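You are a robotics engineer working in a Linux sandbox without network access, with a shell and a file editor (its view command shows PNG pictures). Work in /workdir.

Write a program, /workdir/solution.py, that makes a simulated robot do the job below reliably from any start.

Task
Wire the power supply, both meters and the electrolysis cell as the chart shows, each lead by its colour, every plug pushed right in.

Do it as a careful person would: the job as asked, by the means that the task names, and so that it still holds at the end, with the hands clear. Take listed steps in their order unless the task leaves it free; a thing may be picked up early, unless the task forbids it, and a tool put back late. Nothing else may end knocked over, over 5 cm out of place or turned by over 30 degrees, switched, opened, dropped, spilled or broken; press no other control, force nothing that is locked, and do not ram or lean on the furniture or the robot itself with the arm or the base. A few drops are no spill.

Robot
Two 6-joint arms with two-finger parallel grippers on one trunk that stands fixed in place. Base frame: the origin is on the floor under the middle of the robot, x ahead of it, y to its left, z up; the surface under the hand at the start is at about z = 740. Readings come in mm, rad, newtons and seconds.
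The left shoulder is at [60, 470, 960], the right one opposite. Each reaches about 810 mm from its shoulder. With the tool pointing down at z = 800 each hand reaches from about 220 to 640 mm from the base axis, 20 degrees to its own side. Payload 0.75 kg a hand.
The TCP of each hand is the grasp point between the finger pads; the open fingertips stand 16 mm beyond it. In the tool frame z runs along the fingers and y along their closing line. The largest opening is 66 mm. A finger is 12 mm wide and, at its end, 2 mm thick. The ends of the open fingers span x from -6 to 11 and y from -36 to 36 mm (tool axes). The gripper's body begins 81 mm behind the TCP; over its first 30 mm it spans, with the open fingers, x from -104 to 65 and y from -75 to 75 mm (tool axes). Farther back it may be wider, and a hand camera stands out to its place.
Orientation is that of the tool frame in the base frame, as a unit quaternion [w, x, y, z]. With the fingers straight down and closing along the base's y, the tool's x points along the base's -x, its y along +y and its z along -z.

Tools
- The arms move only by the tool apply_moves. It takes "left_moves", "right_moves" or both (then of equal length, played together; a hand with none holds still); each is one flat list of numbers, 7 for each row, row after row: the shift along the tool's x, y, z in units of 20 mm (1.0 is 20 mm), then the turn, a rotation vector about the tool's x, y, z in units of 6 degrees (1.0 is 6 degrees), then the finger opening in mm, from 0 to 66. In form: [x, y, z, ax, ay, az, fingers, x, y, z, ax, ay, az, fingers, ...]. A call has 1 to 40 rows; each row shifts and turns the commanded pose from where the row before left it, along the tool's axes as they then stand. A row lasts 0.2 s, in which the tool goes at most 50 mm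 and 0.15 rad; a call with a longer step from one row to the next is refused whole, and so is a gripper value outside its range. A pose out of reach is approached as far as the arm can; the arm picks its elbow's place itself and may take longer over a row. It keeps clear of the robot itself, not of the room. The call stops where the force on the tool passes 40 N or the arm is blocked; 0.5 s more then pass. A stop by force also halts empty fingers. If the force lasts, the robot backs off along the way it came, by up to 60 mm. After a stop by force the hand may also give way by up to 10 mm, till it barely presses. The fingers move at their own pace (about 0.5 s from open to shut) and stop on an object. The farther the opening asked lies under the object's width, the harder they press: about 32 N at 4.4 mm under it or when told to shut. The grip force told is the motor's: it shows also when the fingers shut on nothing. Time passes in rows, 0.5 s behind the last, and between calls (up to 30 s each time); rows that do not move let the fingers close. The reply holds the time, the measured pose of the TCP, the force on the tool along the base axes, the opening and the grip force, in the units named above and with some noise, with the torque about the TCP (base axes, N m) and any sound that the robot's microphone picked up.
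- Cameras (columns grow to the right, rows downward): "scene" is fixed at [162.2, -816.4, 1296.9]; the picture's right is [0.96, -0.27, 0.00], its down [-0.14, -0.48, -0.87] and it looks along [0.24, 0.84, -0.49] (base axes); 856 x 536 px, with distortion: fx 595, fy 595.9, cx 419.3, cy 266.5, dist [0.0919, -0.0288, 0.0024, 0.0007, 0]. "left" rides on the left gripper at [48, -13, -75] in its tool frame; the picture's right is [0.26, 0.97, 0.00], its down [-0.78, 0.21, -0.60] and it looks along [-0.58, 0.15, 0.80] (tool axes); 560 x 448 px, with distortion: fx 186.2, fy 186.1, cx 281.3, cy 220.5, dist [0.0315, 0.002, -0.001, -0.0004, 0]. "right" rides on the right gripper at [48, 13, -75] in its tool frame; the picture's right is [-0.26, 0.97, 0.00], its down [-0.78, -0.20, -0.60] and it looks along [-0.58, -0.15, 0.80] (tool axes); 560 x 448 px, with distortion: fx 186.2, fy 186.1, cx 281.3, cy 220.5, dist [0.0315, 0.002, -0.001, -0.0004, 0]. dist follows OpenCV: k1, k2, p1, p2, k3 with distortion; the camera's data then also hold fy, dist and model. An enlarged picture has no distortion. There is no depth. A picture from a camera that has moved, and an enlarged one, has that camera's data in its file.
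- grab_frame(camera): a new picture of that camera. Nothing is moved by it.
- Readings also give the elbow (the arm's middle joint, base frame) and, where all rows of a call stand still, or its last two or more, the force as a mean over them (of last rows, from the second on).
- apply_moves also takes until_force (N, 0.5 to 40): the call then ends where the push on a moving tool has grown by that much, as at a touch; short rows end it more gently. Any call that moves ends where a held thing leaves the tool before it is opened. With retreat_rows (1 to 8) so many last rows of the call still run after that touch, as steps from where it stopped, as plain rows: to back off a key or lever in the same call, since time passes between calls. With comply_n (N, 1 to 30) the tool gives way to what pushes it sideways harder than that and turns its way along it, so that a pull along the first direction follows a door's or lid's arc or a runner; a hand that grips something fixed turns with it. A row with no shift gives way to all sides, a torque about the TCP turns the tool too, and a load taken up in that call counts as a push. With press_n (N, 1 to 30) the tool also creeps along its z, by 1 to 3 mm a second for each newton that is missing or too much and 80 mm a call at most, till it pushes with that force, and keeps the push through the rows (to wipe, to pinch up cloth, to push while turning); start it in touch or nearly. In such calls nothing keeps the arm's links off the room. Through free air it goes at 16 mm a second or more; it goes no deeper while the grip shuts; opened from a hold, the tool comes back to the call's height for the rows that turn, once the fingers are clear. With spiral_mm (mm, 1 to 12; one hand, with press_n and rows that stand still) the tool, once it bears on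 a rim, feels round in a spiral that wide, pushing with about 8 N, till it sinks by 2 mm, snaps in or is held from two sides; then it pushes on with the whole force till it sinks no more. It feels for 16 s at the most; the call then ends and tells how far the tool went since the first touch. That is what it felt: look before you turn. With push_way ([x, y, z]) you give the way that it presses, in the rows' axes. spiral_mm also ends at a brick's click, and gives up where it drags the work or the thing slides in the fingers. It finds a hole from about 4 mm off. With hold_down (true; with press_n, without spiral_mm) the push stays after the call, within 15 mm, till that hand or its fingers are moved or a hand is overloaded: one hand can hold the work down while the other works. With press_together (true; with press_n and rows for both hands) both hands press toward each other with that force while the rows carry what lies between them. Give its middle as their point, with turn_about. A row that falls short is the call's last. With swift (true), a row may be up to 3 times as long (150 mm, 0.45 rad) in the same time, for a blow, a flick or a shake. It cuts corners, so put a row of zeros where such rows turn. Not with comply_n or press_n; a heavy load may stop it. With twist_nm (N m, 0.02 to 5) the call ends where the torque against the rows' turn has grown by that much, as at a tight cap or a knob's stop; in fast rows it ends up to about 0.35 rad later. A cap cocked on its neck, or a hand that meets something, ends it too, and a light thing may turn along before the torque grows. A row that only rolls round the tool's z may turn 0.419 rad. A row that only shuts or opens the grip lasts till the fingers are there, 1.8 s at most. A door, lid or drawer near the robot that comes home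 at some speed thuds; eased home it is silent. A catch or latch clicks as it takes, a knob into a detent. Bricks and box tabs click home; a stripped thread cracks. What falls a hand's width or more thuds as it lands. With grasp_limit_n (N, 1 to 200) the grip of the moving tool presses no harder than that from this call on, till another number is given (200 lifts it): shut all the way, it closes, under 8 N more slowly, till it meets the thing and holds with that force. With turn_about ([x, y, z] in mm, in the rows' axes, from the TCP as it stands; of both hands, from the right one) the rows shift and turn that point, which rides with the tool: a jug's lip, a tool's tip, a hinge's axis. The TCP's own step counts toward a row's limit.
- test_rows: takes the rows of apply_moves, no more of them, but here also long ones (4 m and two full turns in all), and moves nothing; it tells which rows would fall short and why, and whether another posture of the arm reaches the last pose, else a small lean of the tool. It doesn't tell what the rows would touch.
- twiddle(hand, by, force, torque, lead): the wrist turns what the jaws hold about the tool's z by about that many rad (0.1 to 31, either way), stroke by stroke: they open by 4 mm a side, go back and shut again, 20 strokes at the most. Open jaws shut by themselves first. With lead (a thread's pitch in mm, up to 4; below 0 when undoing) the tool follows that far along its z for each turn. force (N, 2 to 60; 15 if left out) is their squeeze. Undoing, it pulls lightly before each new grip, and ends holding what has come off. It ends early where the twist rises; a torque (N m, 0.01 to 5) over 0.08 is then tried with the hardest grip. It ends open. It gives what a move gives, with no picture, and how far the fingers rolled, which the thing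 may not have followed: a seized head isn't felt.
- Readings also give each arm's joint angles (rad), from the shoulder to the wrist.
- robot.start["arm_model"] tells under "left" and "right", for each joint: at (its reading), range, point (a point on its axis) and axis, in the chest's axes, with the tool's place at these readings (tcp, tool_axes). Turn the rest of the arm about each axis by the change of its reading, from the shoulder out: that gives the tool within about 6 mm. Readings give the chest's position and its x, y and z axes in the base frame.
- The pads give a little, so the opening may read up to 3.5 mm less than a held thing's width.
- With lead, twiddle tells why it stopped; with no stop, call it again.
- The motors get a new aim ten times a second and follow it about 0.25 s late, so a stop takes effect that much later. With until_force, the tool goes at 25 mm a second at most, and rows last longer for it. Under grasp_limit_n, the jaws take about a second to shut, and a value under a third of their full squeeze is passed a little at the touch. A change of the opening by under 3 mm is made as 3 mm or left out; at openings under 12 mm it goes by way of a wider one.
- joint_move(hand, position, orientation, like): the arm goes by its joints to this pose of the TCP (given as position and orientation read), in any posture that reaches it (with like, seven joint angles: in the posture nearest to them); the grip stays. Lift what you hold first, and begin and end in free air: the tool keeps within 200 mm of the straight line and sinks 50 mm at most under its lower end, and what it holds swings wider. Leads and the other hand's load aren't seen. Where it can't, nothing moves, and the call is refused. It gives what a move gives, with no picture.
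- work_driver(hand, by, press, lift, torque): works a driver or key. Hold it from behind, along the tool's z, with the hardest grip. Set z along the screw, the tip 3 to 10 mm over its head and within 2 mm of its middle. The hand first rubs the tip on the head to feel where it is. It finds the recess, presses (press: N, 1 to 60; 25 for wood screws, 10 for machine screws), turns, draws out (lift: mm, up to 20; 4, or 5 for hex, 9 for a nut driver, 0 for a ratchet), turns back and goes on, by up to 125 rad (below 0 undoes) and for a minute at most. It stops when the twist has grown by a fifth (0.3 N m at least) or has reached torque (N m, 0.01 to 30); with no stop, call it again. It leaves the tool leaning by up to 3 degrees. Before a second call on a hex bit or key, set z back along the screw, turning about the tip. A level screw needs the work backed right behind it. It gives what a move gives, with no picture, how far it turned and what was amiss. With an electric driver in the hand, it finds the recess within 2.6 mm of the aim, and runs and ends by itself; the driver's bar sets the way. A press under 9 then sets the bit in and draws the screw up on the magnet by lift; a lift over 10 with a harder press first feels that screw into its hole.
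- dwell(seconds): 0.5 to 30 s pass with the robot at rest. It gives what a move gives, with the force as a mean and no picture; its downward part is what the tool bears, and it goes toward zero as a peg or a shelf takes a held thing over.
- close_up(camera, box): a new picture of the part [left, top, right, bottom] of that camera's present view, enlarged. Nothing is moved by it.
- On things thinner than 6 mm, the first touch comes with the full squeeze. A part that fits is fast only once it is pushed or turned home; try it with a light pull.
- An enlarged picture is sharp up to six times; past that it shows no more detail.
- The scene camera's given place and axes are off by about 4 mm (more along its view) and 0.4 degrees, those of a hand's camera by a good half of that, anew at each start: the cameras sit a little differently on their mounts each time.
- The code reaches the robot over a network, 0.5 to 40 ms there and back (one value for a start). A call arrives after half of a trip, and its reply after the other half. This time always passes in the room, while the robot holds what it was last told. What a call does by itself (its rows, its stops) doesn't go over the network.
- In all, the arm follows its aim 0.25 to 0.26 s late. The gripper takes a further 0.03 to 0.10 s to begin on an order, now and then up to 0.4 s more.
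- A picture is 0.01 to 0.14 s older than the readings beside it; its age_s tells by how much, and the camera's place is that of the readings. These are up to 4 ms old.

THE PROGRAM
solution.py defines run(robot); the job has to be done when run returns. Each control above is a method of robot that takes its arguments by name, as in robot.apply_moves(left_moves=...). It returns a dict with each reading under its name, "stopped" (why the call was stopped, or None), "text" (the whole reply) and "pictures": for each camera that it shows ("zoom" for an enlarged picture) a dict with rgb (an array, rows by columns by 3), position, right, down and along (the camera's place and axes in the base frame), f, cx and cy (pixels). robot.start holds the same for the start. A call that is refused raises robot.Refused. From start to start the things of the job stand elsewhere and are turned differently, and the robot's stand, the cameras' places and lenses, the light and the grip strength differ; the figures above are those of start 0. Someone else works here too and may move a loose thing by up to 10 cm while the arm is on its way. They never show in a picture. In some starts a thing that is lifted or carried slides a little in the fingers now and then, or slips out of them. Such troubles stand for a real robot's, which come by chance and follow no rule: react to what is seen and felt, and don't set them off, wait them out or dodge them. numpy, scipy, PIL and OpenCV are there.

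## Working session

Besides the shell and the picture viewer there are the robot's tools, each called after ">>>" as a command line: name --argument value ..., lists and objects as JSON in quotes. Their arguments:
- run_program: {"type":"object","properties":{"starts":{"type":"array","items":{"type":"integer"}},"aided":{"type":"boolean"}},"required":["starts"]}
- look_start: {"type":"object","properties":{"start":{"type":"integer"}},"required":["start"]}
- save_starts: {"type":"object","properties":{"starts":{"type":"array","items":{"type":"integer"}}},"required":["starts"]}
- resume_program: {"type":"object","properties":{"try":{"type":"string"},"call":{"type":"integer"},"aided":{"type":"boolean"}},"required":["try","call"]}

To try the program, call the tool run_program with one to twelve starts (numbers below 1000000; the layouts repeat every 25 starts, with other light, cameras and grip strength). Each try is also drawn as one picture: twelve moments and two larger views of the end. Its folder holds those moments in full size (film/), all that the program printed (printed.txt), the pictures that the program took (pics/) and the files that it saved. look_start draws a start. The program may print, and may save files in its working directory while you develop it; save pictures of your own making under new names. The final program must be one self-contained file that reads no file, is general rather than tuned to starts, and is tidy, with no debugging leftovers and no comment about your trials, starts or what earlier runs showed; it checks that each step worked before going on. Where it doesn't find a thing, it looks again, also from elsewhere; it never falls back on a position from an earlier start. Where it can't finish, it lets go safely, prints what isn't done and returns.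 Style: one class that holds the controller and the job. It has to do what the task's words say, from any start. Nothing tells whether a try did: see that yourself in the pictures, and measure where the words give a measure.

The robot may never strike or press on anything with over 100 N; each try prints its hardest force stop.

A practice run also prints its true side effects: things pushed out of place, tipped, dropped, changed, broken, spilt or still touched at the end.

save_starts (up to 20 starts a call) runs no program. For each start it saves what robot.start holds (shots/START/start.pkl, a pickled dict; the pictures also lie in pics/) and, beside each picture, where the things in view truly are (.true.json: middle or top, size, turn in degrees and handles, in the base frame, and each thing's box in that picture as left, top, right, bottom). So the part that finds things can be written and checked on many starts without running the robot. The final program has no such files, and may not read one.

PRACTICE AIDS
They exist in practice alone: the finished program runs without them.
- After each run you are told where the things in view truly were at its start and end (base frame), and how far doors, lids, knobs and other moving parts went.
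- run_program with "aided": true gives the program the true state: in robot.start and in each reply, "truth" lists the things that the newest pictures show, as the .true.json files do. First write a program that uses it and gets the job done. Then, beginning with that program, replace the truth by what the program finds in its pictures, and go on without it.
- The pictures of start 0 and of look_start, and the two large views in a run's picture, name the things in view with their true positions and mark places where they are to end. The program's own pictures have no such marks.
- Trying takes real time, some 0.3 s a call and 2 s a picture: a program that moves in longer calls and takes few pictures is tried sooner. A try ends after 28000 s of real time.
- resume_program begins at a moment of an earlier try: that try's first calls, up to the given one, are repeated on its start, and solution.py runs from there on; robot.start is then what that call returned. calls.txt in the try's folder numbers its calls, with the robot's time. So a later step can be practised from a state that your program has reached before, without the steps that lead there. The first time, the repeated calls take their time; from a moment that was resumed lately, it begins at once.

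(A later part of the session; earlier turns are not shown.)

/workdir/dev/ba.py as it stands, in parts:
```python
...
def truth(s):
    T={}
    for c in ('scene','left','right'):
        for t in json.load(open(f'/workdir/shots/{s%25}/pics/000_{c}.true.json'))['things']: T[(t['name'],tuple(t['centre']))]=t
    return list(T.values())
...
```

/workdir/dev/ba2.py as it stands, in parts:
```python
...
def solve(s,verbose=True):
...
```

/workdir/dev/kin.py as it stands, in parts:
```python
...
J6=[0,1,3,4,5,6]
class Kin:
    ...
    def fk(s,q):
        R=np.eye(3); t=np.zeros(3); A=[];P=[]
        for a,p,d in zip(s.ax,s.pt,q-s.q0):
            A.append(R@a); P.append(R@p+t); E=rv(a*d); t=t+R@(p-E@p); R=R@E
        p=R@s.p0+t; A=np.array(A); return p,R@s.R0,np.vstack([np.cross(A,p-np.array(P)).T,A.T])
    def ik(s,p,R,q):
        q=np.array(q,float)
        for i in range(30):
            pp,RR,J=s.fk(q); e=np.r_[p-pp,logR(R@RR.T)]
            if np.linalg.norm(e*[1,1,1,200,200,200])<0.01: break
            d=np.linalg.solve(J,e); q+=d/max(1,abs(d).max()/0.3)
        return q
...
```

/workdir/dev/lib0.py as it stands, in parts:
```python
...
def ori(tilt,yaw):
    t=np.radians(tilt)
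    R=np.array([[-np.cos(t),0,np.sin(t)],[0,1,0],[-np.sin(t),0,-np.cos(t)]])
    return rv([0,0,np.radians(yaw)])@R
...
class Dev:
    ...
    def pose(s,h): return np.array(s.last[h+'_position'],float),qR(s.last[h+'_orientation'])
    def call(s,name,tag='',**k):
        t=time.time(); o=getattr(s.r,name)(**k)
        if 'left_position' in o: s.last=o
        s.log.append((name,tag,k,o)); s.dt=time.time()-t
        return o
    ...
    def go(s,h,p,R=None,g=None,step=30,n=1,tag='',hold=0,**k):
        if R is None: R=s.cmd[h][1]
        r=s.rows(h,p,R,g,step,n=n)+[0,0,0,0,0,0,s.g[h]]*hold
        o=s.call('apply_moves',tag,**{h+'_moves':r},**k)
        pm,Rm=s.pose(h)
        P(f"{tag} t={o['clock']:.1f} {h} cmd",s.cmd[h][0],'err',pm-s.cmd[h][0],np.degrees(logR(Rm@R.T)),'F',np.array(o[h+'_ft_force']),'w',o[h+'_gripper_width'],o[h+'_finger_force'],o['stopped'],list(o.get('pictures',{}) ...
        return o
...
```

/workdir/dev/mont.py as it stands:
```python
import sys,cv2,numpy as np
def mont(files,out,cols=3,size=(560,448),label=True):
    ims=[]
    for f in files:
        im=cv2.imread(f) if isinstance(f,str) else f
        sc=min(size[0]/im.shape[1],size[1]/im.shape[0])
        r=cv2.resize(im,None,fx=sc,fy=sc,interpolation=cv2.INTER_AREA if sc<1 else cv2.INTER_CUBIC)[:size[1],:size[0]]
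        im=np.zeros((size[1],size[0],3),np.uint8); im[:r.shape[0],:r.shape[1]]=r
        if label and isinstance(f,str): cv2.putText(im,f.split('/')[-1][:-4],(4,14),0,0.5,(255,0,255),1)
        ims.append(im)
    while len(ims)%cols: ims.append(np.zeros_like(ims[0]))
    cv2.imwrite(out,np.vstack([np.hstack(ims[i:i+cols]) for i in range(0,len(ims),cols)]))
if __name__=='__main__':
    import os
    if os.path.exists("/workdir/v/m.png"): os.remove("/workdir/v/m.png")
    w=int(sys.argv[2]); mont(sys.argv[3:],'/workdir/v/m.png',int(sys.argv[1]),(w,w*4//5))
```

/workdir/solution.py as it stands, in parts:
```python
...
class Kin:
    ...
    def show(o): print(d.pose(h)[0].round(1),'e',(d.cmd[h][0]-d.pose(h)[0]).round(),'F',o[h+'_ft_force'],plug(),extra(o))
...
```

```bash
cd /workdir; cat > dev/ba3.py <<'E'
import sys; sys.path.insert(0,'/workdir/dev')
from ba import *
from kin import Kin,J6
for s in (0,2,7):
    obs=pickle.load(open(f'dev/sol{s}.pkl','rb')); st=pickle.load(open(f'shots/{s}/start.pkl','rb'))
    K={h:Kin(st,h) for h in ('left','right')}
    for o in obs: o['J']=K[o['h']].fk(np.array(o['q'])[J6])[2]; o['Rt']=K[o['h']].fk(np.array(o['q'])[J6])[1]
    for h in K:
        O=[o for o in obs if o['h']==h]; E=np.array([o['e'] for o in O])
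        def fit(name,f,E,sd,pr):
            A=np.array([f(o) for o in O]); n=A.shape[2]; x=np.linalg.lstsq(np.vstack([A.reshape(-1,n)/sd,np.eye(n)/pr]),np.r_[E.ravel()/sd,np.zeros(n)],rcond=None)[0]
            print(s,h,len(O),name,'res',(E-A@x).std(0).round(2),'x',x.round(1))
        fit('rot ',lambda o:o['J'][3:],E[:,3:],0.3,3)
        fit('pos ',lambda o:o['J'][:3]/57.3,E[:,:3],1,3)
        fit('pos+',lambda o:np.c_[o['J'][:3]/57.3,o['Rt']],E[:,:3],1,3)
E
python3 dev/ba3.py
```

```text
0 left 10 rot  res [0.11 0.18 0.07] x [-0.   0.1  0.1 -0.7 -0.8 -0.7]
0 left 10 pos  res [0.78 0.76 0.57] x [ 0.3 -0.6  0.5 -0.1  0.3 -0. ]
0 left 10 pos+ res [0.72 0.38 0.27] x [ 0.  -0.3  0.3 -0.3  0.6 -0.   1.2 -1.3 -2.6]
0 right 12 rot  res [0.18 0.21 0.24] x [-1.8 -0.3 -0.3  1.8  1.3 -1.9]
0 right 12 pos  res [1.05 1.08 1.07] x [-0.9 -0.1  0.   1.7  0.2 -0. ]
0 right 12 pos+ res [0.73 0.96 0.85] x [-1.2  0.3 -0.2  1.9  0.8 -0.   0.5  2.9 -2.6]
2 left 10 rot  res [0.21 0.31 0.32] x [ 0.3 -0.5 -0.5 -2.4  3.1 -0.5]
2 left 10 pos  res [0.7  0.86 0.68] x [-0.2 -0.2 -0.1  0.1  0.2 -0. ]
2 left 10 pos+ res [0.65 0.67 0.59] x [-0.2 -0.3  0.1  0.8  0.4 -0.  -1.5 -2.5 -0.1]
2 right 12 rot  res [0.22 0.3  0.31] x [ 2.4  0.2  0.2 -3.6  1.   1.5]
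2 right 12 pos  res [0.57 1.03 0.95] x [ 0.3  0.4 -0.4 -1.5  0.1 -0. ]
2 right 12 pos+ res [0.54 0.66 0.7 ] x [ 0.5  0.1 -0.  -1.2  0.2 -0.  -1.7  1.   2.6]
7 left 8 rot  res [0.24 0.42 0.35] x [ 4.4  1.1  1.1 -4.4 -1.   6.1]
7 left 8 pos  res [1.53 1.21 1.84] x [ 0.6 -0.6 -0.4  0.1  0.1  0. ]
7 left 8 pos+ res [1.56 1.2  1.73] x [ 0.7 -0.6 -0.4  0.1 -0.5  0.  -1.   2.3  0.6]
7 right 11 rot  res [0.27 0.55 0.49] x [-1.8 -0.2 -0.2  3.3 -0.3 -1.6]
7 right 11 pos  res [1.21 1.79 1.76] x [-0.3 -0.9  0.7  1.5 -0.3  0. ]
7 right 11 pos+ res [1.19 1.69 1.57] x [-0.3 -0.4  0.4  0.9 -0.2  0.   0.7 -0.9 -2.3]
```

```bash
cd /workdir
ls runs/003_start0/pics | grep png | tr '\n' ' '; python3 dev/mont.py 2 640 runs/005_start0/pics/{026_scene,027_zoom}.png runs/004_start0/film/$(ls runs/004_start0/film | sed -n 3p) runs/004_start0/film/$(ls runs/004_start0/film | sed -n 8p)
```

```text
000_left.png 000_right.png 000_scene.png 003_left.png 004_right.png 005_scene.png 007_left.png 009_left.png 010_zoom.png 014_left.png 016_left.png 017_zoom.png 022_right.png 024_right.png 025_zoom.png 028_right.png 030_right.png 031_zoom.png 
```

View /workdir/v/m.png

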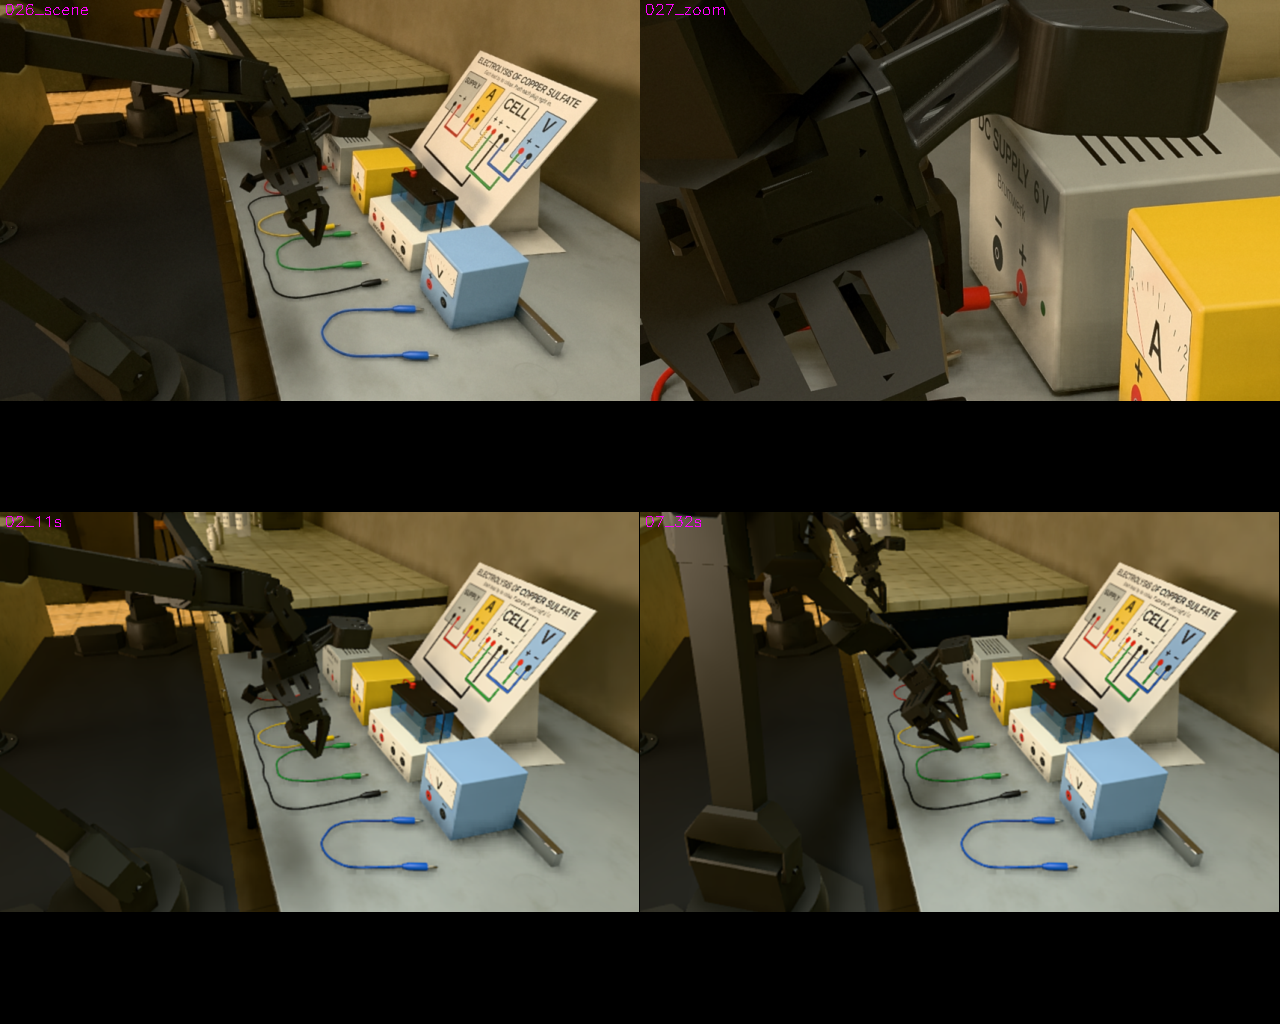

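```bash
cd /workdir; cat dev/geo.py; tail -25 runs/003_start0/solution.py; python3 dev/mont.py 2 560 runs/003_start0/pics/{022_right,024_right,028_right,030_right}.png
```

```text
import sys; sys.path.insert(0,'/workdir/dev')
from truth import *
import cv2
def pics(run): return [(i+1,c,p,o) for i,(n,tag,k,o) in enumerate(pickle.load(open(f'/workdir/runs/{run}/log.pkl','rb'))) for c,p in o['pictures'].items()]
def rect(p,o,e1,e2,r1,r2,step,R=None,c=None):
    a=np.arange(*r1,step); b=np.arange(*r2,step)
    X=np.array(o)+a[None,:,None]*np.array(e1)+b[:,None,None]*np.array(e2)
    u=proj(p,camR(p) if R is None else R,p['position'] if c is None else c,X).astype(np.float32)
    return cv2.remap(p['rgb'],u[...,0],u[...,1],cv2.INTER_LINEAR)
def grid(im,n):
    im=im.copy(); im[::n,:]=im[::n,:]//2+np.uint8([0,100,127]); im[:,::n]=im[:,::n]//2+np.uint8([0,100,127]); return im
if __name__=='__main__':
    P=pics('005_start0'); a=np.array([np.cos(.105),np.sin(.105),0]); b=np.array([a[1],-a[0],0])
    A=[grid(rect(P[i][2],[449,325,746],a,b,(-40,40),(-20,20),0.1),50) for i in (0,1)]
    p=P[10][2]
    B=grid(rect(p,[522,243,775],[0,-1,0],[0,0,-1],(-20,20),(-25,15),0.1),50)
    p=P[9][2]
    C=grid(rect(p,[522,243,775],[0,-1,0],[0,0,-1],(-20,20),(-25,15),0.1),50)
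    cv2.imwrite('v/m.png',np.hstack([np.vstack(A),np.vstack([B,C])])[...,::-1])
def run(robot):
    d=Dev(robot)
    print(os.getcwd(), os.listdir('.'), os.path.exists('/workdir/dev'), cv2.__version__, np.__version__)
    print([t['name'] for t in robot.start['truth']] if isinstance(robot.start['truth'],list) else robot.start['truth'].keys())
    o=d.go('left',[350,200,950],ori(20,0),tag='a'); print(o['text']); print(o.keys())
    o=d.go('right',[350,-200,950],ori(20,0),tag='a')
    o=d.call('grab_frame',camera='left'); print(o['text'],o.keys(),d.dt)
    o=d.call('grab_frame',camera='right')
    o=d.call('grab_frame',camera='scene')
    for h,ys in (('left',(250,80)),('right',(-100,-290))):
        for y in ys:
            d.go(h,[440,y,830],ori(30,0),tag='b')
            d.call('grab_frame',camera=h)
            d.go(h,[470,y,790],ori(30,0),tag='c')
            d.call('grab_frame',camera=h)
            o=d.call('close_up',camera=h,box=[180,120,380,280]); print(o['text'],d.dt,{k:(v.shape if k=='rgb' else v) for k,v in o['pictures']['zoom'].items()})
            d.go(h,[440,y,830],ori(30,0),tag='d')
        if h=='left': d.go(h,[350,250,950],ori(20,0),tag='a')
    h='right'
    for ax in range(3):
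        for sg in (1,-1):
            for i in range(6):
                p=d.cmd[h][0].copy(); p[ax]+=sg*1.0
                d.go(h,p,tag=f'step{ax}{sg}')
    d.save()
```

View /workdir/v/m.png

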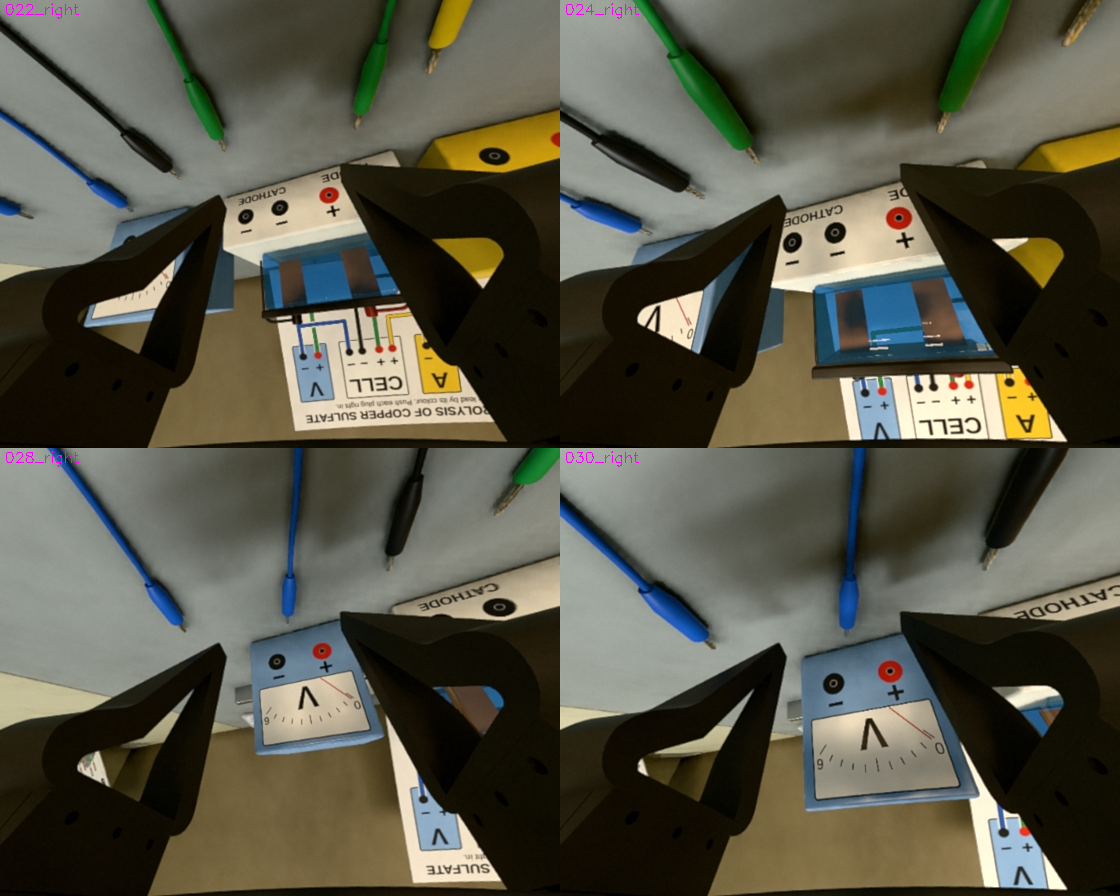

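```bash
cd /workdir; cat dev/lib0.py > solution.py; cat >> solution.py <<'E'
def run(robot):
    d=Dev(robot); h='right'; c=robot.start['pictures']['scene']
    d.go('left',[300,380,980],ori(20,0))
    p=np.array([330,-330,930.]); los=p+[0,0,70]-c['position']; los/=np.linalg.norm(los)
    a=np.cross(los,[0,0,1.]); a/=np.linalg.norm(a); b=np.cross(los,a)
    for R in (np.c_[-a,los,np.cross(-a,los)], np.c_[los,np.cross(b,los),b]):
        d.go(h,p,R,g=24,hold=2); pm,Rm=d.pose(h)
        q=pm+Rm@[-10,0,-60]-c['position']; u=c['f']*(q@c['right'])/(q@c['along'])+c['cx']; v=c['f']*(q@c['down'])/(q@c['along'])+c['cy']
        z=d.call('close_up',camera='scene',box=[int(u-140),int(v-120),int(u+140),int(v+120)])['pictures']['zoom']
        e=Rm[:,0] if abs(Rm[:,0]@los)<0.5 else Rm[:,1]
        g=np.arange(-130,130,0.5); zs=np.arange(-170,40,0.5); X=pm+g[None,:,None]*e+zs[:,None,None]*Rm[:,2]-z['position']
        w=X@z['along']; im=cv2.remap(z['rgb'],(z['f']*(X@z['right'])/w+z['cx']).astype(np.float32),(z['f']*(X@z['down'])/w+z['cy']).astype(np.float32),cv2.INTER_LINEAR)
        im=(255*(im/255)**0.6).astype(np.uint8); im[20::40,::3]=(0,255,255); im[::3,20::40]=(0,255,255); im[340,:]=(255,0,0); im[:,260]=(255,0,0)
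        cv2.imwrite(f'shape{len(d.log)}.png',im[...,::-1])
E
```

```text
(no output)
```

>>> run_program --starts '[0]' --aided true

```text
start 0: the program ran to its end; ended at 9 s after 5 calls; force stops 0; side effects: none; picture: runs/012_start0/film.png
truly, at the start (base frame, mm): red lead middle [359.0, 265.0, 743.0]; red plug middle [449.0, 325.0, 746.0], turned -84.0 degrees; red plug middle [460.0, 226.0, 746.0], turned -84.0 degrees; yellow lead middle [334.0, 39.0, 743.0]; yellow plug middle [429.0, 93.0, 746.0], turned -88.0 degrees; yellow plug middle [432.0, -7.0, 746.0], turned -88.0 degrees; black lead middle [311.0, -18.0, 742.0]; black plug middle [460.0, 176.0, 746.0], turned -90.0 degrees; black plug middle [458.0, -214.0, 746.0], turned -90.0 degrees; green lead middle [351.0, -84.0, 743.0]; green plug middle [458.0, -44.0, 746.0], turned -99.0 degrees; green plug middle [442.0, -153.0, 746.0], turned -99.0 degrees; blue lead middle [380.0, -316.0, 743.0]; blue plug middle [487.0, -295.0, 746.0], turned -106.0 degrees; blue plug middle [459.0, -391.0, 746.0], turned -106.0 degrees; ammeter middle [592.0, 77.0, 801.0], turned -94.0 degrees
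truly, at the end (base frame, mm): red lead middle [359.0, 265.0, 743.0]; red plug middle [449.0, 325.0, 746.0], turned -84.0 degrees; red plug middle [460.0, 226.0, 746.0], turned -84.0 degrees; yellow lead middle [334.0, 39.0, 743.0]; yellow plug middle [429.0, 93.0, 746.0], turned -88.0 degrees; yellow plug middle [432.0, -7.0, 746.0], turned -88.0 degrees; black lead middle [311.0, -18.0, 742.0]; black plug middle [460.0, 176.0, 746.0], turned -90.0 degrees; black plug middle [458.0, -214.0, 746.0], turned -90.0 degrees; green lead middle [351.0, -84.0, 743.0]; green plug middle [458.0, -44.0, 746.0], turned -99.0 degrees; green plug middle [442.0, -153.0, 746.0], turned -99.0 degrees; blue lead middle [380.0, -316.0, 743.0]; blue plug middle [487.0, -295.0, 746.0], turned -106.0 degrees; blue plug middle [459.0, -391.0, 746.0], turned -106.0 degrees; voltmeter middle [593.0, -299.0, 801.0], turned -90.0 degrees
```

```bash
cd /workdir; python3 dev/mont.py 2 520 runs/012_start0/shape*.png; python3 -c "
import cv2; im=cv2.imread('/workdir/pics/../runs/003_start0/pics/030_right.png'); print(im.shape)"
```

```text
(448, 560, 3)
```

View /workdir/v/m.png

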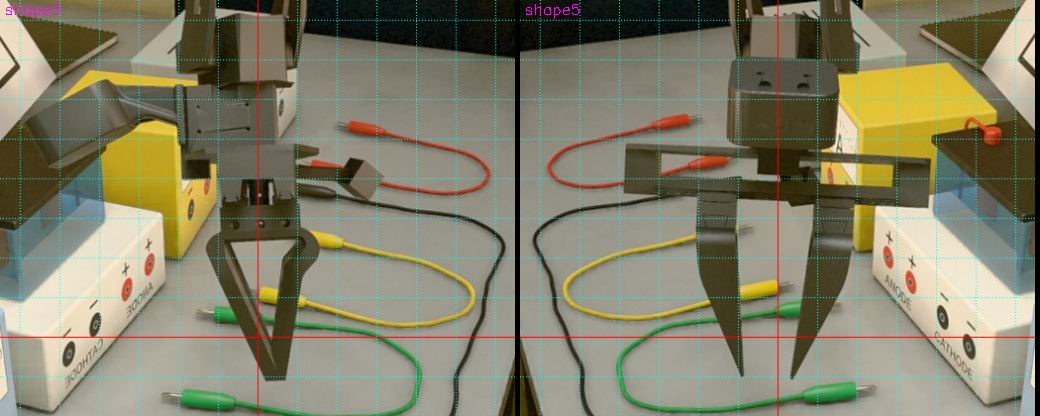

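```bash
cd /workdir
python3 - <<'E'
import pickle
seen=set()
for r in ('003_start0','005_start0','006_start0','004_start0','004_start2','004_start7'):
    for n,t,k,o in pickle.load(open(f'/workdir/runs/{r}/log.pkl','rb')):
        for t in o.get('truth',[]):
            if 'plug' not in t['name'] and 'lead' not in t['name'] and (r[-1],t['name']) not in seen: seen.add((r[-1],t['name'])); print(r,{k:v for k,v in t.items() if k!='box'})
print({k:v for k,v in o.items() if k not in('pictures','truth','text')})
L=pickle.load(open(f'/workdir/runs/006_start0/log.pkl','rb')); o=[o for n,t,k,o in L if n=='apply_moves'][-1]
print({k:v for k,v in o.items() if k not in('pictures','truth','text')})
E
python3 dev/ba2.py | grep -A4 rms; cat runs/005_start0/pics/025_zoom.json; head -5 runs/005_start0/calls.txt | cut -c1-200
```

```text
003_start0 {'name': 'power supply', 'centre': [582.0, 263.0, 796.0], 'size': [160.0, 120.0, 112.0], 'yaw': -91.0, 'tilt': 0, 'foot_top_z': [740.0, 852.0]}
003_start0 {'name': 'ammeter', 'centre': [592.0, 77.0, 801.0], 'size': [110.0, 120.0, 122.0], 'yaw': -94.0, 'tilt': 0, 'foot_top_z': [740.0, 862.0]}
003_start0 {'name': 'electrolysis cell', 'centre': [591.0, -101.0, 814.0], 'size': [190.0, 120.0, 148.0], 'yaw': -87.0, 'tilt': 0, 'foot_top_z': [740.0, 888.0]}
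003_start0 {'name': 'voltmeter', 'centre': [593.0, -299.0, 801.0], 'size': [110.0, 120.0, 122.0], 'yaw': -90.0, 'tilt': 0, 'foot_top_z': [740.0, 862.0]}
004_start2 {'name': 'power supply', 'centre': [532.0, 375.0, 796.0], 'size': [160.0, 120.0, 112.0], 'yaw': -86.0, 'tilt': 0, 'foot_top_z': [740.0, 852.0]}
004_start2 {'name': 'ammeter', 'centre': [544.0, 187.0, 801.0], 'size': [110.0, 120.0, 122.0], 'yaw': -90.0, 'tilt': 0, 'foot_top_z': [740.0, 862.0]}
004_start2 {'name': 'electrolysis cell', 'centre': [545.0, -3.0, 814.0], 'size': [190.0, 120.0, 148.0], 'yaw': -90.0, 'tilt': 0, 'foot_top_z': [740.0, 888.0]}
004_start2 {'name': 'voltmeter', 'centre': [534.0, -179.0, 801.0], 'size': [110.0, 120.0, 122.0], 'yaw': -83.0, 'tilt': 0, 'foot_top_z': [740.0, 862.0]}
004_start7 {'name': 'power supply', 'centre': [595.0, 212.0, 796.0], 'size': [160.0, 120.0, 112.0], 'yaw': -90.0, 'tilt': 0, 'foot_top_z': [740.0, 852.0]}
004_start7 {'name': 'voltmeter', 'centre': [582.0, -355.0, 801.0], 'size': [110.0, 120.0, 122.0], 'yaw': -93.0, 'tilt': 0, 'foot_top_z': [740.0, 862.0]}
004_start7 {'name': 'ammeter', 'centre': [580.0, 38.0, 801.0], 'size': [110.0, 120.0, 122.0], 'yaw': -87.0, 'tilt': 0, 'foot_top_z': [740.0, 862.0]}
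004_start7 {'name': 'electrolysis cell', 'centre': [595.0, -153.0, 814.0], 'size': [190.0, 120.0, 148.0], 'yaw': -90.0, 'tilt': 0, 'foot_top_z': [740.0, 888.0]}
{'stopped': None, 'taken': ''}
{'stopped': None, 'clock': 186.6, 'left_position': [488.7, 249.8, 782.4], 'left_orientation': [0.259, 0.005, 0.966, -0.002], 'left_ft_force': [-4.0, 2.4, 2.4], 'left_wrist_torque': [-0.08, -0.03, -0.12], 'left_gripper_width': 10.6, 'left_finger_force': 32.0, 'left_joint angles': [0.588, 0.538, 0.0, 1.916, -0.878, 0.363, 1.36], 'left_elbow': [230.1, 356.9, 1187.2], 'right_position': [298.2, -328.0, 980.5], 'right_orientation': [0.171, -0.001, 0.985, -0.002], 'right_ft_force': [0.0, -0.8, -0.7], 'right_wrist_torque': [0.0, -0.02, -0.02], 'right_gripper_width': 65.9, 'right_finger_force': 0.1, 'right_joint angles': [0.695, -0.405, 0.0, 2.283, -0.258, 1.014, 0.801], 'right_elbow': [11.0, -510.7, 1259.1], "left joints allow a turn about the tool's z of": [4.363, -1.745], 'chest position': [-0.1, -0.2, 959.9], 'chest axes': [[1.0, 0.0, 0.0], [0.0, 1.0, 0.0], [0.0, 0.0, 1.0]]}
0 [592.0, 77.0, 801.0] -94.0 rms 2.01
[[ 525.8  524.4  535.1  531.4  528.3  529.8  531.7  533.2  532.   531.6]
 [ 287.6  243.2  105.6   57.7  -37.3  -77.2 -129.  -168.8 -274.6 -322.8]
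 [ 772.8  773.2  774.4  774.7  775.5  775.8  776.2  776.6  777.3  777.7]]
gaps [ 44.4 138.   48.   95.1  39.9  51.9  39.8 105.8  48.1]
--
2 [544.0, 187.0, 801.0] -90.0 rms 1.55
[[ 478.2  477.5  482.7  483.1  485.   485.6  486.1  486.2  476.4  482.7]
 [ 399.7  352.4  211.7  163.6   63.    22.7  -29.7  -69.8 -163.7 -211.5]
 [ 773.7  775.8  778.1  777.7  776.7  776.3  775.8  775.5  773.4  773. ]]
gaps [ 47.4 140.8  48.  100.6  40.3  52.4  40.1  94.5  48.2]
--
7 [580.0, 38.0, 801.0] -87.0 rms 2.43
[[ 531.3  530.   519.4  521.8  533.7  533.1  532.4  532.1  520.7  517.7]
 [ 229.9  191.3   61.3   13.3  -84.4 -124.2 -175.7 -215.4 -322.1 -368.8]
 [ 770.6  771.1  771.2  772.4  774.7  775.8  777.   777.9  780.2  781.3]]
gaps [ 38.6 130.4  48.   98.5  39.8  51.5  39.7 107.3  46.8]
{"position": [401.2, 229.9, 826.6], "right": [-0.2208, 0.9666, -0.1304], "down": [0.374, 0.2074, 0.904], "along": [0.9007, 0.1508, -0.4073], "f": 1112.4, "cx": 334.9, "cy": 237.3, "age_s": 0.038}1 2.0 s apply_moves
2 4.9 s apply_moves
3 4.9 s close_up
4 7.4 s apply_moves
5 7.4 s close_up
```

```bash
cd /workdir; cat > dev/t4.py <<'E'
import sys; sys.path.insert(0,'/workdir/dev')
from kin import *; from lib0 import ori
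K=Kin(pickle.load(open('shots/0/start.pkl','rb')),'left')
for z,xs in ((758,(320,380,440)),(787,(450,520))):
  for x in xs:
    for t in (10,20,30):
        o=[]
        for y in (100,200,280,340,400,460,510):
            q=K.ik(np.array([x,y,z]),ori(t,0),K.q0); o.append(f'{y}:{q[3]:5.2f},{q[4]:5.2f}')
        print(z,x,t,' | '.join(o))
E
python3 dev/t4.py
```

```text
758 320 10 100:-0.23, 0.70 | 200:-0.28, 0.50 | 280:-0.32, 0.36 | 340:-0.33, 0.27 | 400:-0.27, 0.20 | 460:-0.05, 0.16 | 510: 0.18, 0.17
758 320 20 100:-0.55, 0.62 | 200:-0.75, 0.42 | 280:-1.06, 0.28 | 340:-1.49, 0.19 | 400:-2.17, 0.14 | 460:-3.00, 0.13 | 510:-0.55,-0.13
758 320 30 100:-0.90, 0.63 | 200:-1.26, 0.47 | 280:-1.73, 0.40 | 340:-2.18, 0.40 | 400:-2.64, 0.43 | 460:-3.07, 0.46 | 510:-0.28,-0.45
758 380 10 100:-0.20, 0.77 | 200:-0.22, 0.57 | 280:-0.23, 0.44 | 340:-0.20, 0.36 | 400:-0.14, 0.31 | 460:-0.02, 0.28 | 510: 0.08, 0.29
758 380 20 100:-0.49, 0.65 | 200:-0.63, 0.44 | 280:-0.80, 0.29 | 340:-0.98, 0.19 | 400:-1.20, 0.10 | 460:-1.30, 0.01 | 510: 1.32, 0.06
758 380 30 100:-0.85, 0.61 | 200:-1.19, 0.43 | 280:-1.64, 0.33 | 340:-2.10, 0.30 | 400:-2.60, 0.30 | 460:-3.06, 0.30 | 510:-0.31,-0.30
758 440 10 100:-0.17, 0.86 | 200:-0.17, 0.66 | 280:-0.16, 0.54 | 340:-0.14, 0.47 | 400:-0.08, 0.42 | 460:-0.01, 0.40 | 510: 0.05, 0.41
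758 440 20 100:-0.42, 0.70 | 200:-0.50, 0.49 | 280:-0.56, 0.34 | 340:-0.56, 0.25 | 400:-0.45, 0.17 | 460:-0.08, 0.13 | 510: 0.30, 0.15
758 440 30 100:-0.76, 0.61 | 200:-1.04, 0.41 | 280:-1.40, 0.29 | 340:-1.82, 0.22 | 400:-2.38, 0.18 | 460: 0.11,-0.16 | 510:-0.44,-0.17
787 450 10 100:-0.16, 0.94 | 200:-0.16, 0.74 | 280:-0.14, 0.63 | 340:-0.11, 0.57 | 400:-0.07, 0.53 | 460:-0.01, 0.51 | 510: 0.04, 0.51
787 450 20 100:-0.38, 0.77 | 200:-0.42, 0.56 | 280:-0.43, 0.43 | 340:-0.40, 0.34 | 400:-0.27, 0.27 | 460:-0.04, 0.24 | 510: 0.17, 0.25
787 450 30 100:-0.69, 0.66 | 200:-0.88, 0.46 | 280:-1.10, 0.31 | 340:-1.32, 0.21 | 400:-1.68, 0.12 | 460: 0.41,-0.04 | 510:-1.13,-0.07
787 520 10 100:-0.13, 1.11 | 200:-0.12, 0.88 | 280:-0.10, 0.77 | 340:-0.08, 0.71 | 400:-0.05, 0.67 | 460:-0.01, 0.65 | 510: 0.03, 0.66
787 520 20 100:-0.31, 0.89 | 200:-0.32, 0.66 | 280:-0.30, 0.53 | 340:-0.25, 0.46 | 400:-0.15, 0.40 | 460:-0.02, 0.38 | 510: 0.09, 0.39
787 520 30 100:-0.57, 0.72 | 200:-0.68, 0.50 | 280:-0.76, 0.35 | 340:-0.78, 0.24 | 400:-0.66, 0.16 | 460:-0.14, 0.10 | 510: 0.47, 0.12
```

```bash
cd /workdir; cat > sol.py <<'E'
"""Wires the power supply, both meters and the electrolysis cell as the chart shows.

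Lengths are in mm, forces in N and angles in rad unless they are named tilt, roll or degrees.
A pose is a pair (position, axes). A plug is a pair (middle, direction of its pin).
"""
from itertools import product
from types import SimpleNamespace as Record

import cv2
import numpy as np
from scipy.ndimage import gaussian_filter1d, maximum_filter

UP = np.array([0.0, 0.0, 1.0])
TABLE = 740.0

# Devices from left to right. Sockets: (offset to the left of the middle, is red).
# Solids: (from, to behind the face, half width, height).
METER = dict(sockets=((24, True), (-24, False)), solids=((0, 120, 55, 122),))
DEVICES = {
    "supply": Record(sockets=((22, False), (-22, True)), solids=((0, 120, 80, 112),)),
    "ammeter": Record(**METER),
    "cell": Record(sockets=((66, True), (26, True), (-26, False), (-66, False)),
                   solids=((0, 120, 95, 70), (32, 120, 85, 148))),
    "voltmeter": Record(**METER),
}
# The chart: the two sockets of each lead, the left one first.
CHART = {
    "blue": (("cell", 3), ("voltmeter", 1)),
    "green": (("cell", 1), ("voltmeter", 0)),
    "yellow": (("ammeter", 1), ("cell", 0)),
    "red": (("supply", 1), ("ammeter", 0)),
    "black": (("supply", 0), ("cell", 2)),
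}
SOCKET_Z = TABLE + 35.5
DISC = 9.5                                   # radius of the coloured disc round a socket

PLUG_RINGS = ((-27, 3.5), (-17, 6), (11, 6))  # the body: (place along the plug, radius)
PLUG_Z = TABLE + 6
TIP, PIN = 27.0, 16.0                        # place of the pin's tip, length of the pin
HANDLE = -8.0                                # where the fingers take a plug

PAD = np.array([2.5, 0.0, 12.5])             # the point between the pads that holds it
HAND_BOXES = (((-125, -65), (-27, 27), (-128, -83)), ((-40, 22), (-77, 77), (-100, -80)),
              ((-22, 22), (-77, 77), (-80, -68)), ((38, 66), (-28, 28), (-92, -68)),
              ((-24, 28), (-32, 32), (-60, -48)), ((-3, 9), (-14, 14), (0, 16)))
HAND_POINTS = np.array([point for box in HAND_BOXES
                        for point in product(*(np.linspace(*side, 3) for side in box))])
JOINTS = [0, 1, 3, 4, 5, 6]
STIFFNESS = np.array([70, 200, 280, 50, 200, 20]) * 1e3   # N mm per rad
FRICTION_LAG = np.array([5, 10, 8, 5, 5, 5]) * 1e-3
# What a hand's readings may be off by: three shifts and six joint angles.
HAND_DOUBT = np.r_[4, 4, 4, np.radians([2, 1, 1, 3, 2, 2.5])]
HAND_DRIFT = np.r_[1.5, 1.5, 1.5, np.radians([0.3] * 6)]  # ... and its change over 200 mm
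OPEN, WIDE = 24.0, 66.0


class Trouble(Exception):
    """A step did not work."""


def unit(vector):
    return vector / np.linalg.norm(vector, axis=-1, keepdims=True)


def rotation(vector):
    return cv2.Rodrigues(np.asarray(vector, float))[0]


def turn_of(matrix):
    return cv2.Rodrigues(matrix)[0].ravel()


def level(heading):
    return np.array([np.cos(heading), np.sin(heading), 0.0])


def heading_of(direction):
    return np.arctan2(direction[1], direction[0])


def axes_along(direction):
    """Rows: the direction, its left and its top."""
    left = unit(np.cross(UP, direction))
    return np.array([direction, left, np.cross(direction, left)])


def hand_axes(tilt, heading=0.0):
    """The fingers point down and lean toward the heading by tilt degrees."""
    return rotation(UP * heading) @ rotation([0, np.pi - np.radians(tilt), 0])


def poses_between(start, end, step, angle):
    turn = turn_of(start[1].T @ end[1])
    count = int(max(np.linalg.norm(end[0] - start[0]) / step, np.linalg.norm(turn) / angle)) + 1
    return [(start[0] + (end[0] - start[0]) * part, start[1] @ rotation(turn * part))
            for part in np.arange(1, count + 1) / count]


def forward(arm, joints):
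    """The tool's position, axes and Jacobian at these joint readings."""
    turn, shift, axes, points = np.eye(3), np.zeros(3), [], []
    for axis, point, angle in zip(arm.axes, arm.points, joints - arm.home):
        axes.append(turn @ axis)
        points.append(turn @ point + shift)
        joint = rotation(axis * angle)
        shift, turn = shift + turn @ (point - joint @ point), turn @ joint
    tcp, axes = turn @ arm.tool[0] + shift, np.array(axes)
    return tcp, turn @ arm.tool[1], np.vstack([np.cross(axes, tcp - np.array(points)).T, axes.T])


def corrected(position, axes, jacobian, error):
    """Where a tool truly is that reads so."""
    return position + error[:3], rotation(jacobian[3:] @ error[3:]) @ axes


def inverse(arm, pose, joints, error=np.zeros(9)):
    """The joint readings near the given ones that bring the tool to the pose, or None."""
    for _ in range(40):
        state = forward(arm, joints)
        position, axes = corrected(*state, error)
        miss = np.r_[pose[0] - position, turn_of(pose[1] @ axes.T)]
        if np.linalg.norm(miss[:3]) + 200 * np.linalg.norm(miss[3:]) < 0.02:
            return joints
        step = np.linalg.lstsq(state[2], miss, rcond=None)[0]
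        joints = joints + step / max(1.0, np.abs(step).max() / 0.3)
    return None


def project(view, points):
    local = (points - view.position) @ view.axes
    return view.focus * local[..., :2] / np.maximum(local[..., 2:], 1e-3) + view.centre


def sample(image, pixels):
    pixels = np.clip(pixels, -9, 9999).astype(np.float32)
    return cv2.remap(image, pixels[..., 0], pixels[..., 1], cv2.INTER_LINEAR,
                     borderMode=cv2.BORDER_CONSTANT, borderValue=(np.nan,) * 3)


def likeness(image, colour):
    """How much each pixel has of a lead's colour."""
    red, green, blue = np.moveaxis(image, -1, 0)
    return {"red": lambda: red - np.maximum(green, blue),
            "green": lambda: green - np.maximum(red, blue),
            "blue": lambda: blue - np.maximum(red, green),
            "yellow": lambda: np.minimum(red, green) - blue,
            "black": lambda: -image.max(-1)}[colour]()


def slopes(profiles):
    return np.nan_to_num(gaussian_filter1d(profiles, 1.5, order=1, axis=1, mode="nearest"))


def peaks(responses, places):
    """Where each row of responses is greatest, between the samples, and how great it is."""
    rows = np.arange(len(responses))
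    best = np.clip(responses.argmax(1), 1, len(places) - 2)
    before, top, after = (responses[rows, best + step] for step in (-1, 0, 1))
    between = 0.5 * (before - after) / np.minimum(before - 2 * top + after, -1e-9)
    return places[best] + np.clip(between, -1, 1) * (places[1] - places[0]), top


def fit_disc(view, centre, side, radius, share):
    """Fits a circle to the rim of a socket's disc, of which that share has to show."""
    angles = np.arange(72) * np.pi / 36
    spokes = np.outer(np.cos(angles), side) + np.outer(np.sin(angles), UP)
    terms = np.c_[np.ones(72), np.cos(angles), np.sin(angles)]
    green = np.ascontiguousarray(view.rgb[..., 1])
    for reach in (0.25, 0.12, 0.08):
        radii = radius * (1 + np.linspace(-reach, reach, 25))
        rim, rise = peaks(slopes(sample(green, project(
            view, centre + spokes[:, None] * radii[:, None]))), radii)
        seen = np.clip(rise / (0.3 * np.percentile(rise, 85) + 1e-6), 0, 1) ** 2
        misses = rim - radius
        for scale in (1.0, 0.5, 0.3, 0.15, 0.15):
            weights = seen / (1 + (misses / scale) ** 2)
            change = np.linalg.solve(terms.T * weights @ terms + 0.05 * np.eye(3),
                                     terms.T * weights @ (rim - radius))
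            misses = rim - radius - terms @ change
        centre, radius = centre + change[1] * side + change[2] * UP, radius + change[0]
    on_rim = (np.abs(misses) < (0.6 if share > 0.6 else 0.3)) & (seen > 0.5)
    if on_rim.mean() < share:
        return None
    inner, outer = (np.nanmedian(sample(view.log, project(
        view, centre + spokes[on_rim, None] * radius * part))[:, 0], 0) for part in (0.85, 1.2))
    return Record(place=view.position + (centre - view.position) * DISC / radius, centre=centre,
                  red=inner[0] - inner[1] > 0.6, face=outer, share=on_rim.mean(), view=view)


def find_discs(view, origin, side, span, radii, share):
    """The sockets' discs on an upright plane, within span (sideways, upward) of its origin."""
    step = 0.8
    across, upward = (np.arange(-half - 15, half + 15, step) for half in span)
    points = origin + across[None, :, None] * side + upward[:, None, None] * UP
    plane = sample(np.ascontiguousarray(view.log[..., 1]), project(view, points))

    def shifted(offset):
        move = np.float32([[1, 0, -offset[0] / step], [0, 1, -offset[1] / step]])
        return cv2.warpAffine(plane, move, plane.shape[::-1], borderValue=np.nan)

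    spokes = [level(angle)[:2] for angle in np.arange(16) * np.pi / 8]
    scores = []
    for radius in radii:
        rises = [shifted(1.15 * radius * spoke) - shifted(0.82 * radius * spoke) for spoke in spokes]
        rises = np.sort(np.tanh(np.nan_to_num(rises)), 0)[::-1]
        scores.append(rises[int(share * 10):int(share * 16) + 2].mean(0))
    score = np.max(scores, 0)
    score[np.abs(upward) > span[1]] = score[:, np.abs(across) > span[0]] = 0
    found = []
    tops = zip(*np.nonzero((score > 0.2) & (score == maximum_filter(score, 9))))
    for top in sorted(tops, key=lambda top: -score[top])[:16]:
        radius = radii[np.argmax([layer[top] for layer in scores])]
        disc = fit_disc(view, points[top], side, radius, share)
        if disc and all(np.linalg.norm(disc.centre - other.centre) > DISC for other in found):
            found.append(disc)
    return found


def name_discs(discs):
    """Tells the devices by the order of their sockets' colours and by their faces."""
    groups, named = [], {}
    for disc in sorted(discs, key=lambda disc: -disc.centre[1]):
        if groups and np.linalg.norm(disc.place - groups[-1][-1].place) < 68:
            groups[-1].append(disc)
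        else:
            groups.append([disc])
    for group in groups:
        face = np.mean([disc.face for disc in group], 0)
        fits = {"ammeter": likeness(face, "yellow") > 0.6, "voltmeter": face[2] > face[0] - 0.1}
        for name, device in DEVICES.items():
            offsets, reds = zip(*device.sockets)
            width = np.linalg.norm(group[0].place - group[-1].place) / (offsets[0] - offsets[-1])
            if tuple(disc.red for disc in group) == reds and fits.get(name, True) and 0.7 < width < 1.3:
                named.update({(name, index): disc for index, disc in enumerate(group)})
    return named


def plug_surface():
    angles = np.arange(32) * np.pi / 16
    return np.vstack([np.c_[np.full(32, place), radius * np.cos(angles), radius * np.sin(angles)]
                      for place, radius in PLUG_RINGS])


PLUG_SURFACE = plug_surface()


def outline(view, plug, count=80):
    """Points on a plug's outline (in its own axes), and the outward normals in the picture."""
    pixels = project(view, plug[0] + PLUG_SURFACE @ axes_along(plug[1]))
    hull = cv2.convexHull(pixels.astype(np.float32), returnPoints=False)[:, 0]
    hull = np.r_[hull, hull[0]]
    sides = np.diff(pixels[hull], axis=0)
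    run = np.r_[0, np.cumsum(np.linalg.norm(sides, axis=1))]
    marks = (np.arange(count) + 0.5) * run[-1] / count
    points = np.array([np.interp(marks, run, column) for column in PLUG_SURFACE[hull].T]).T
    return points, unit(sides[np.searchsorted(run, marks) - 1])[:, ::-1] * [1, -1]


def varied(plug, change):
    """The plug shifted along its own three axes and turned to the left and upward."""
    axes = axes_along(plug[1])
    return plug[0] + change[:3] @ axes, unit(np.r_[1, change[3:]] @ axes)


def plug_pixels(view, plug, points):
    return project(view, plug[0] + points @ axes_along(plug[1]))


def best_start(view, colour, plug, along, across, degrees):
    """The pose near the given one at which a plug's outline parts its colour best from the rest."""
    points, normals = outline(view, plug, 40)
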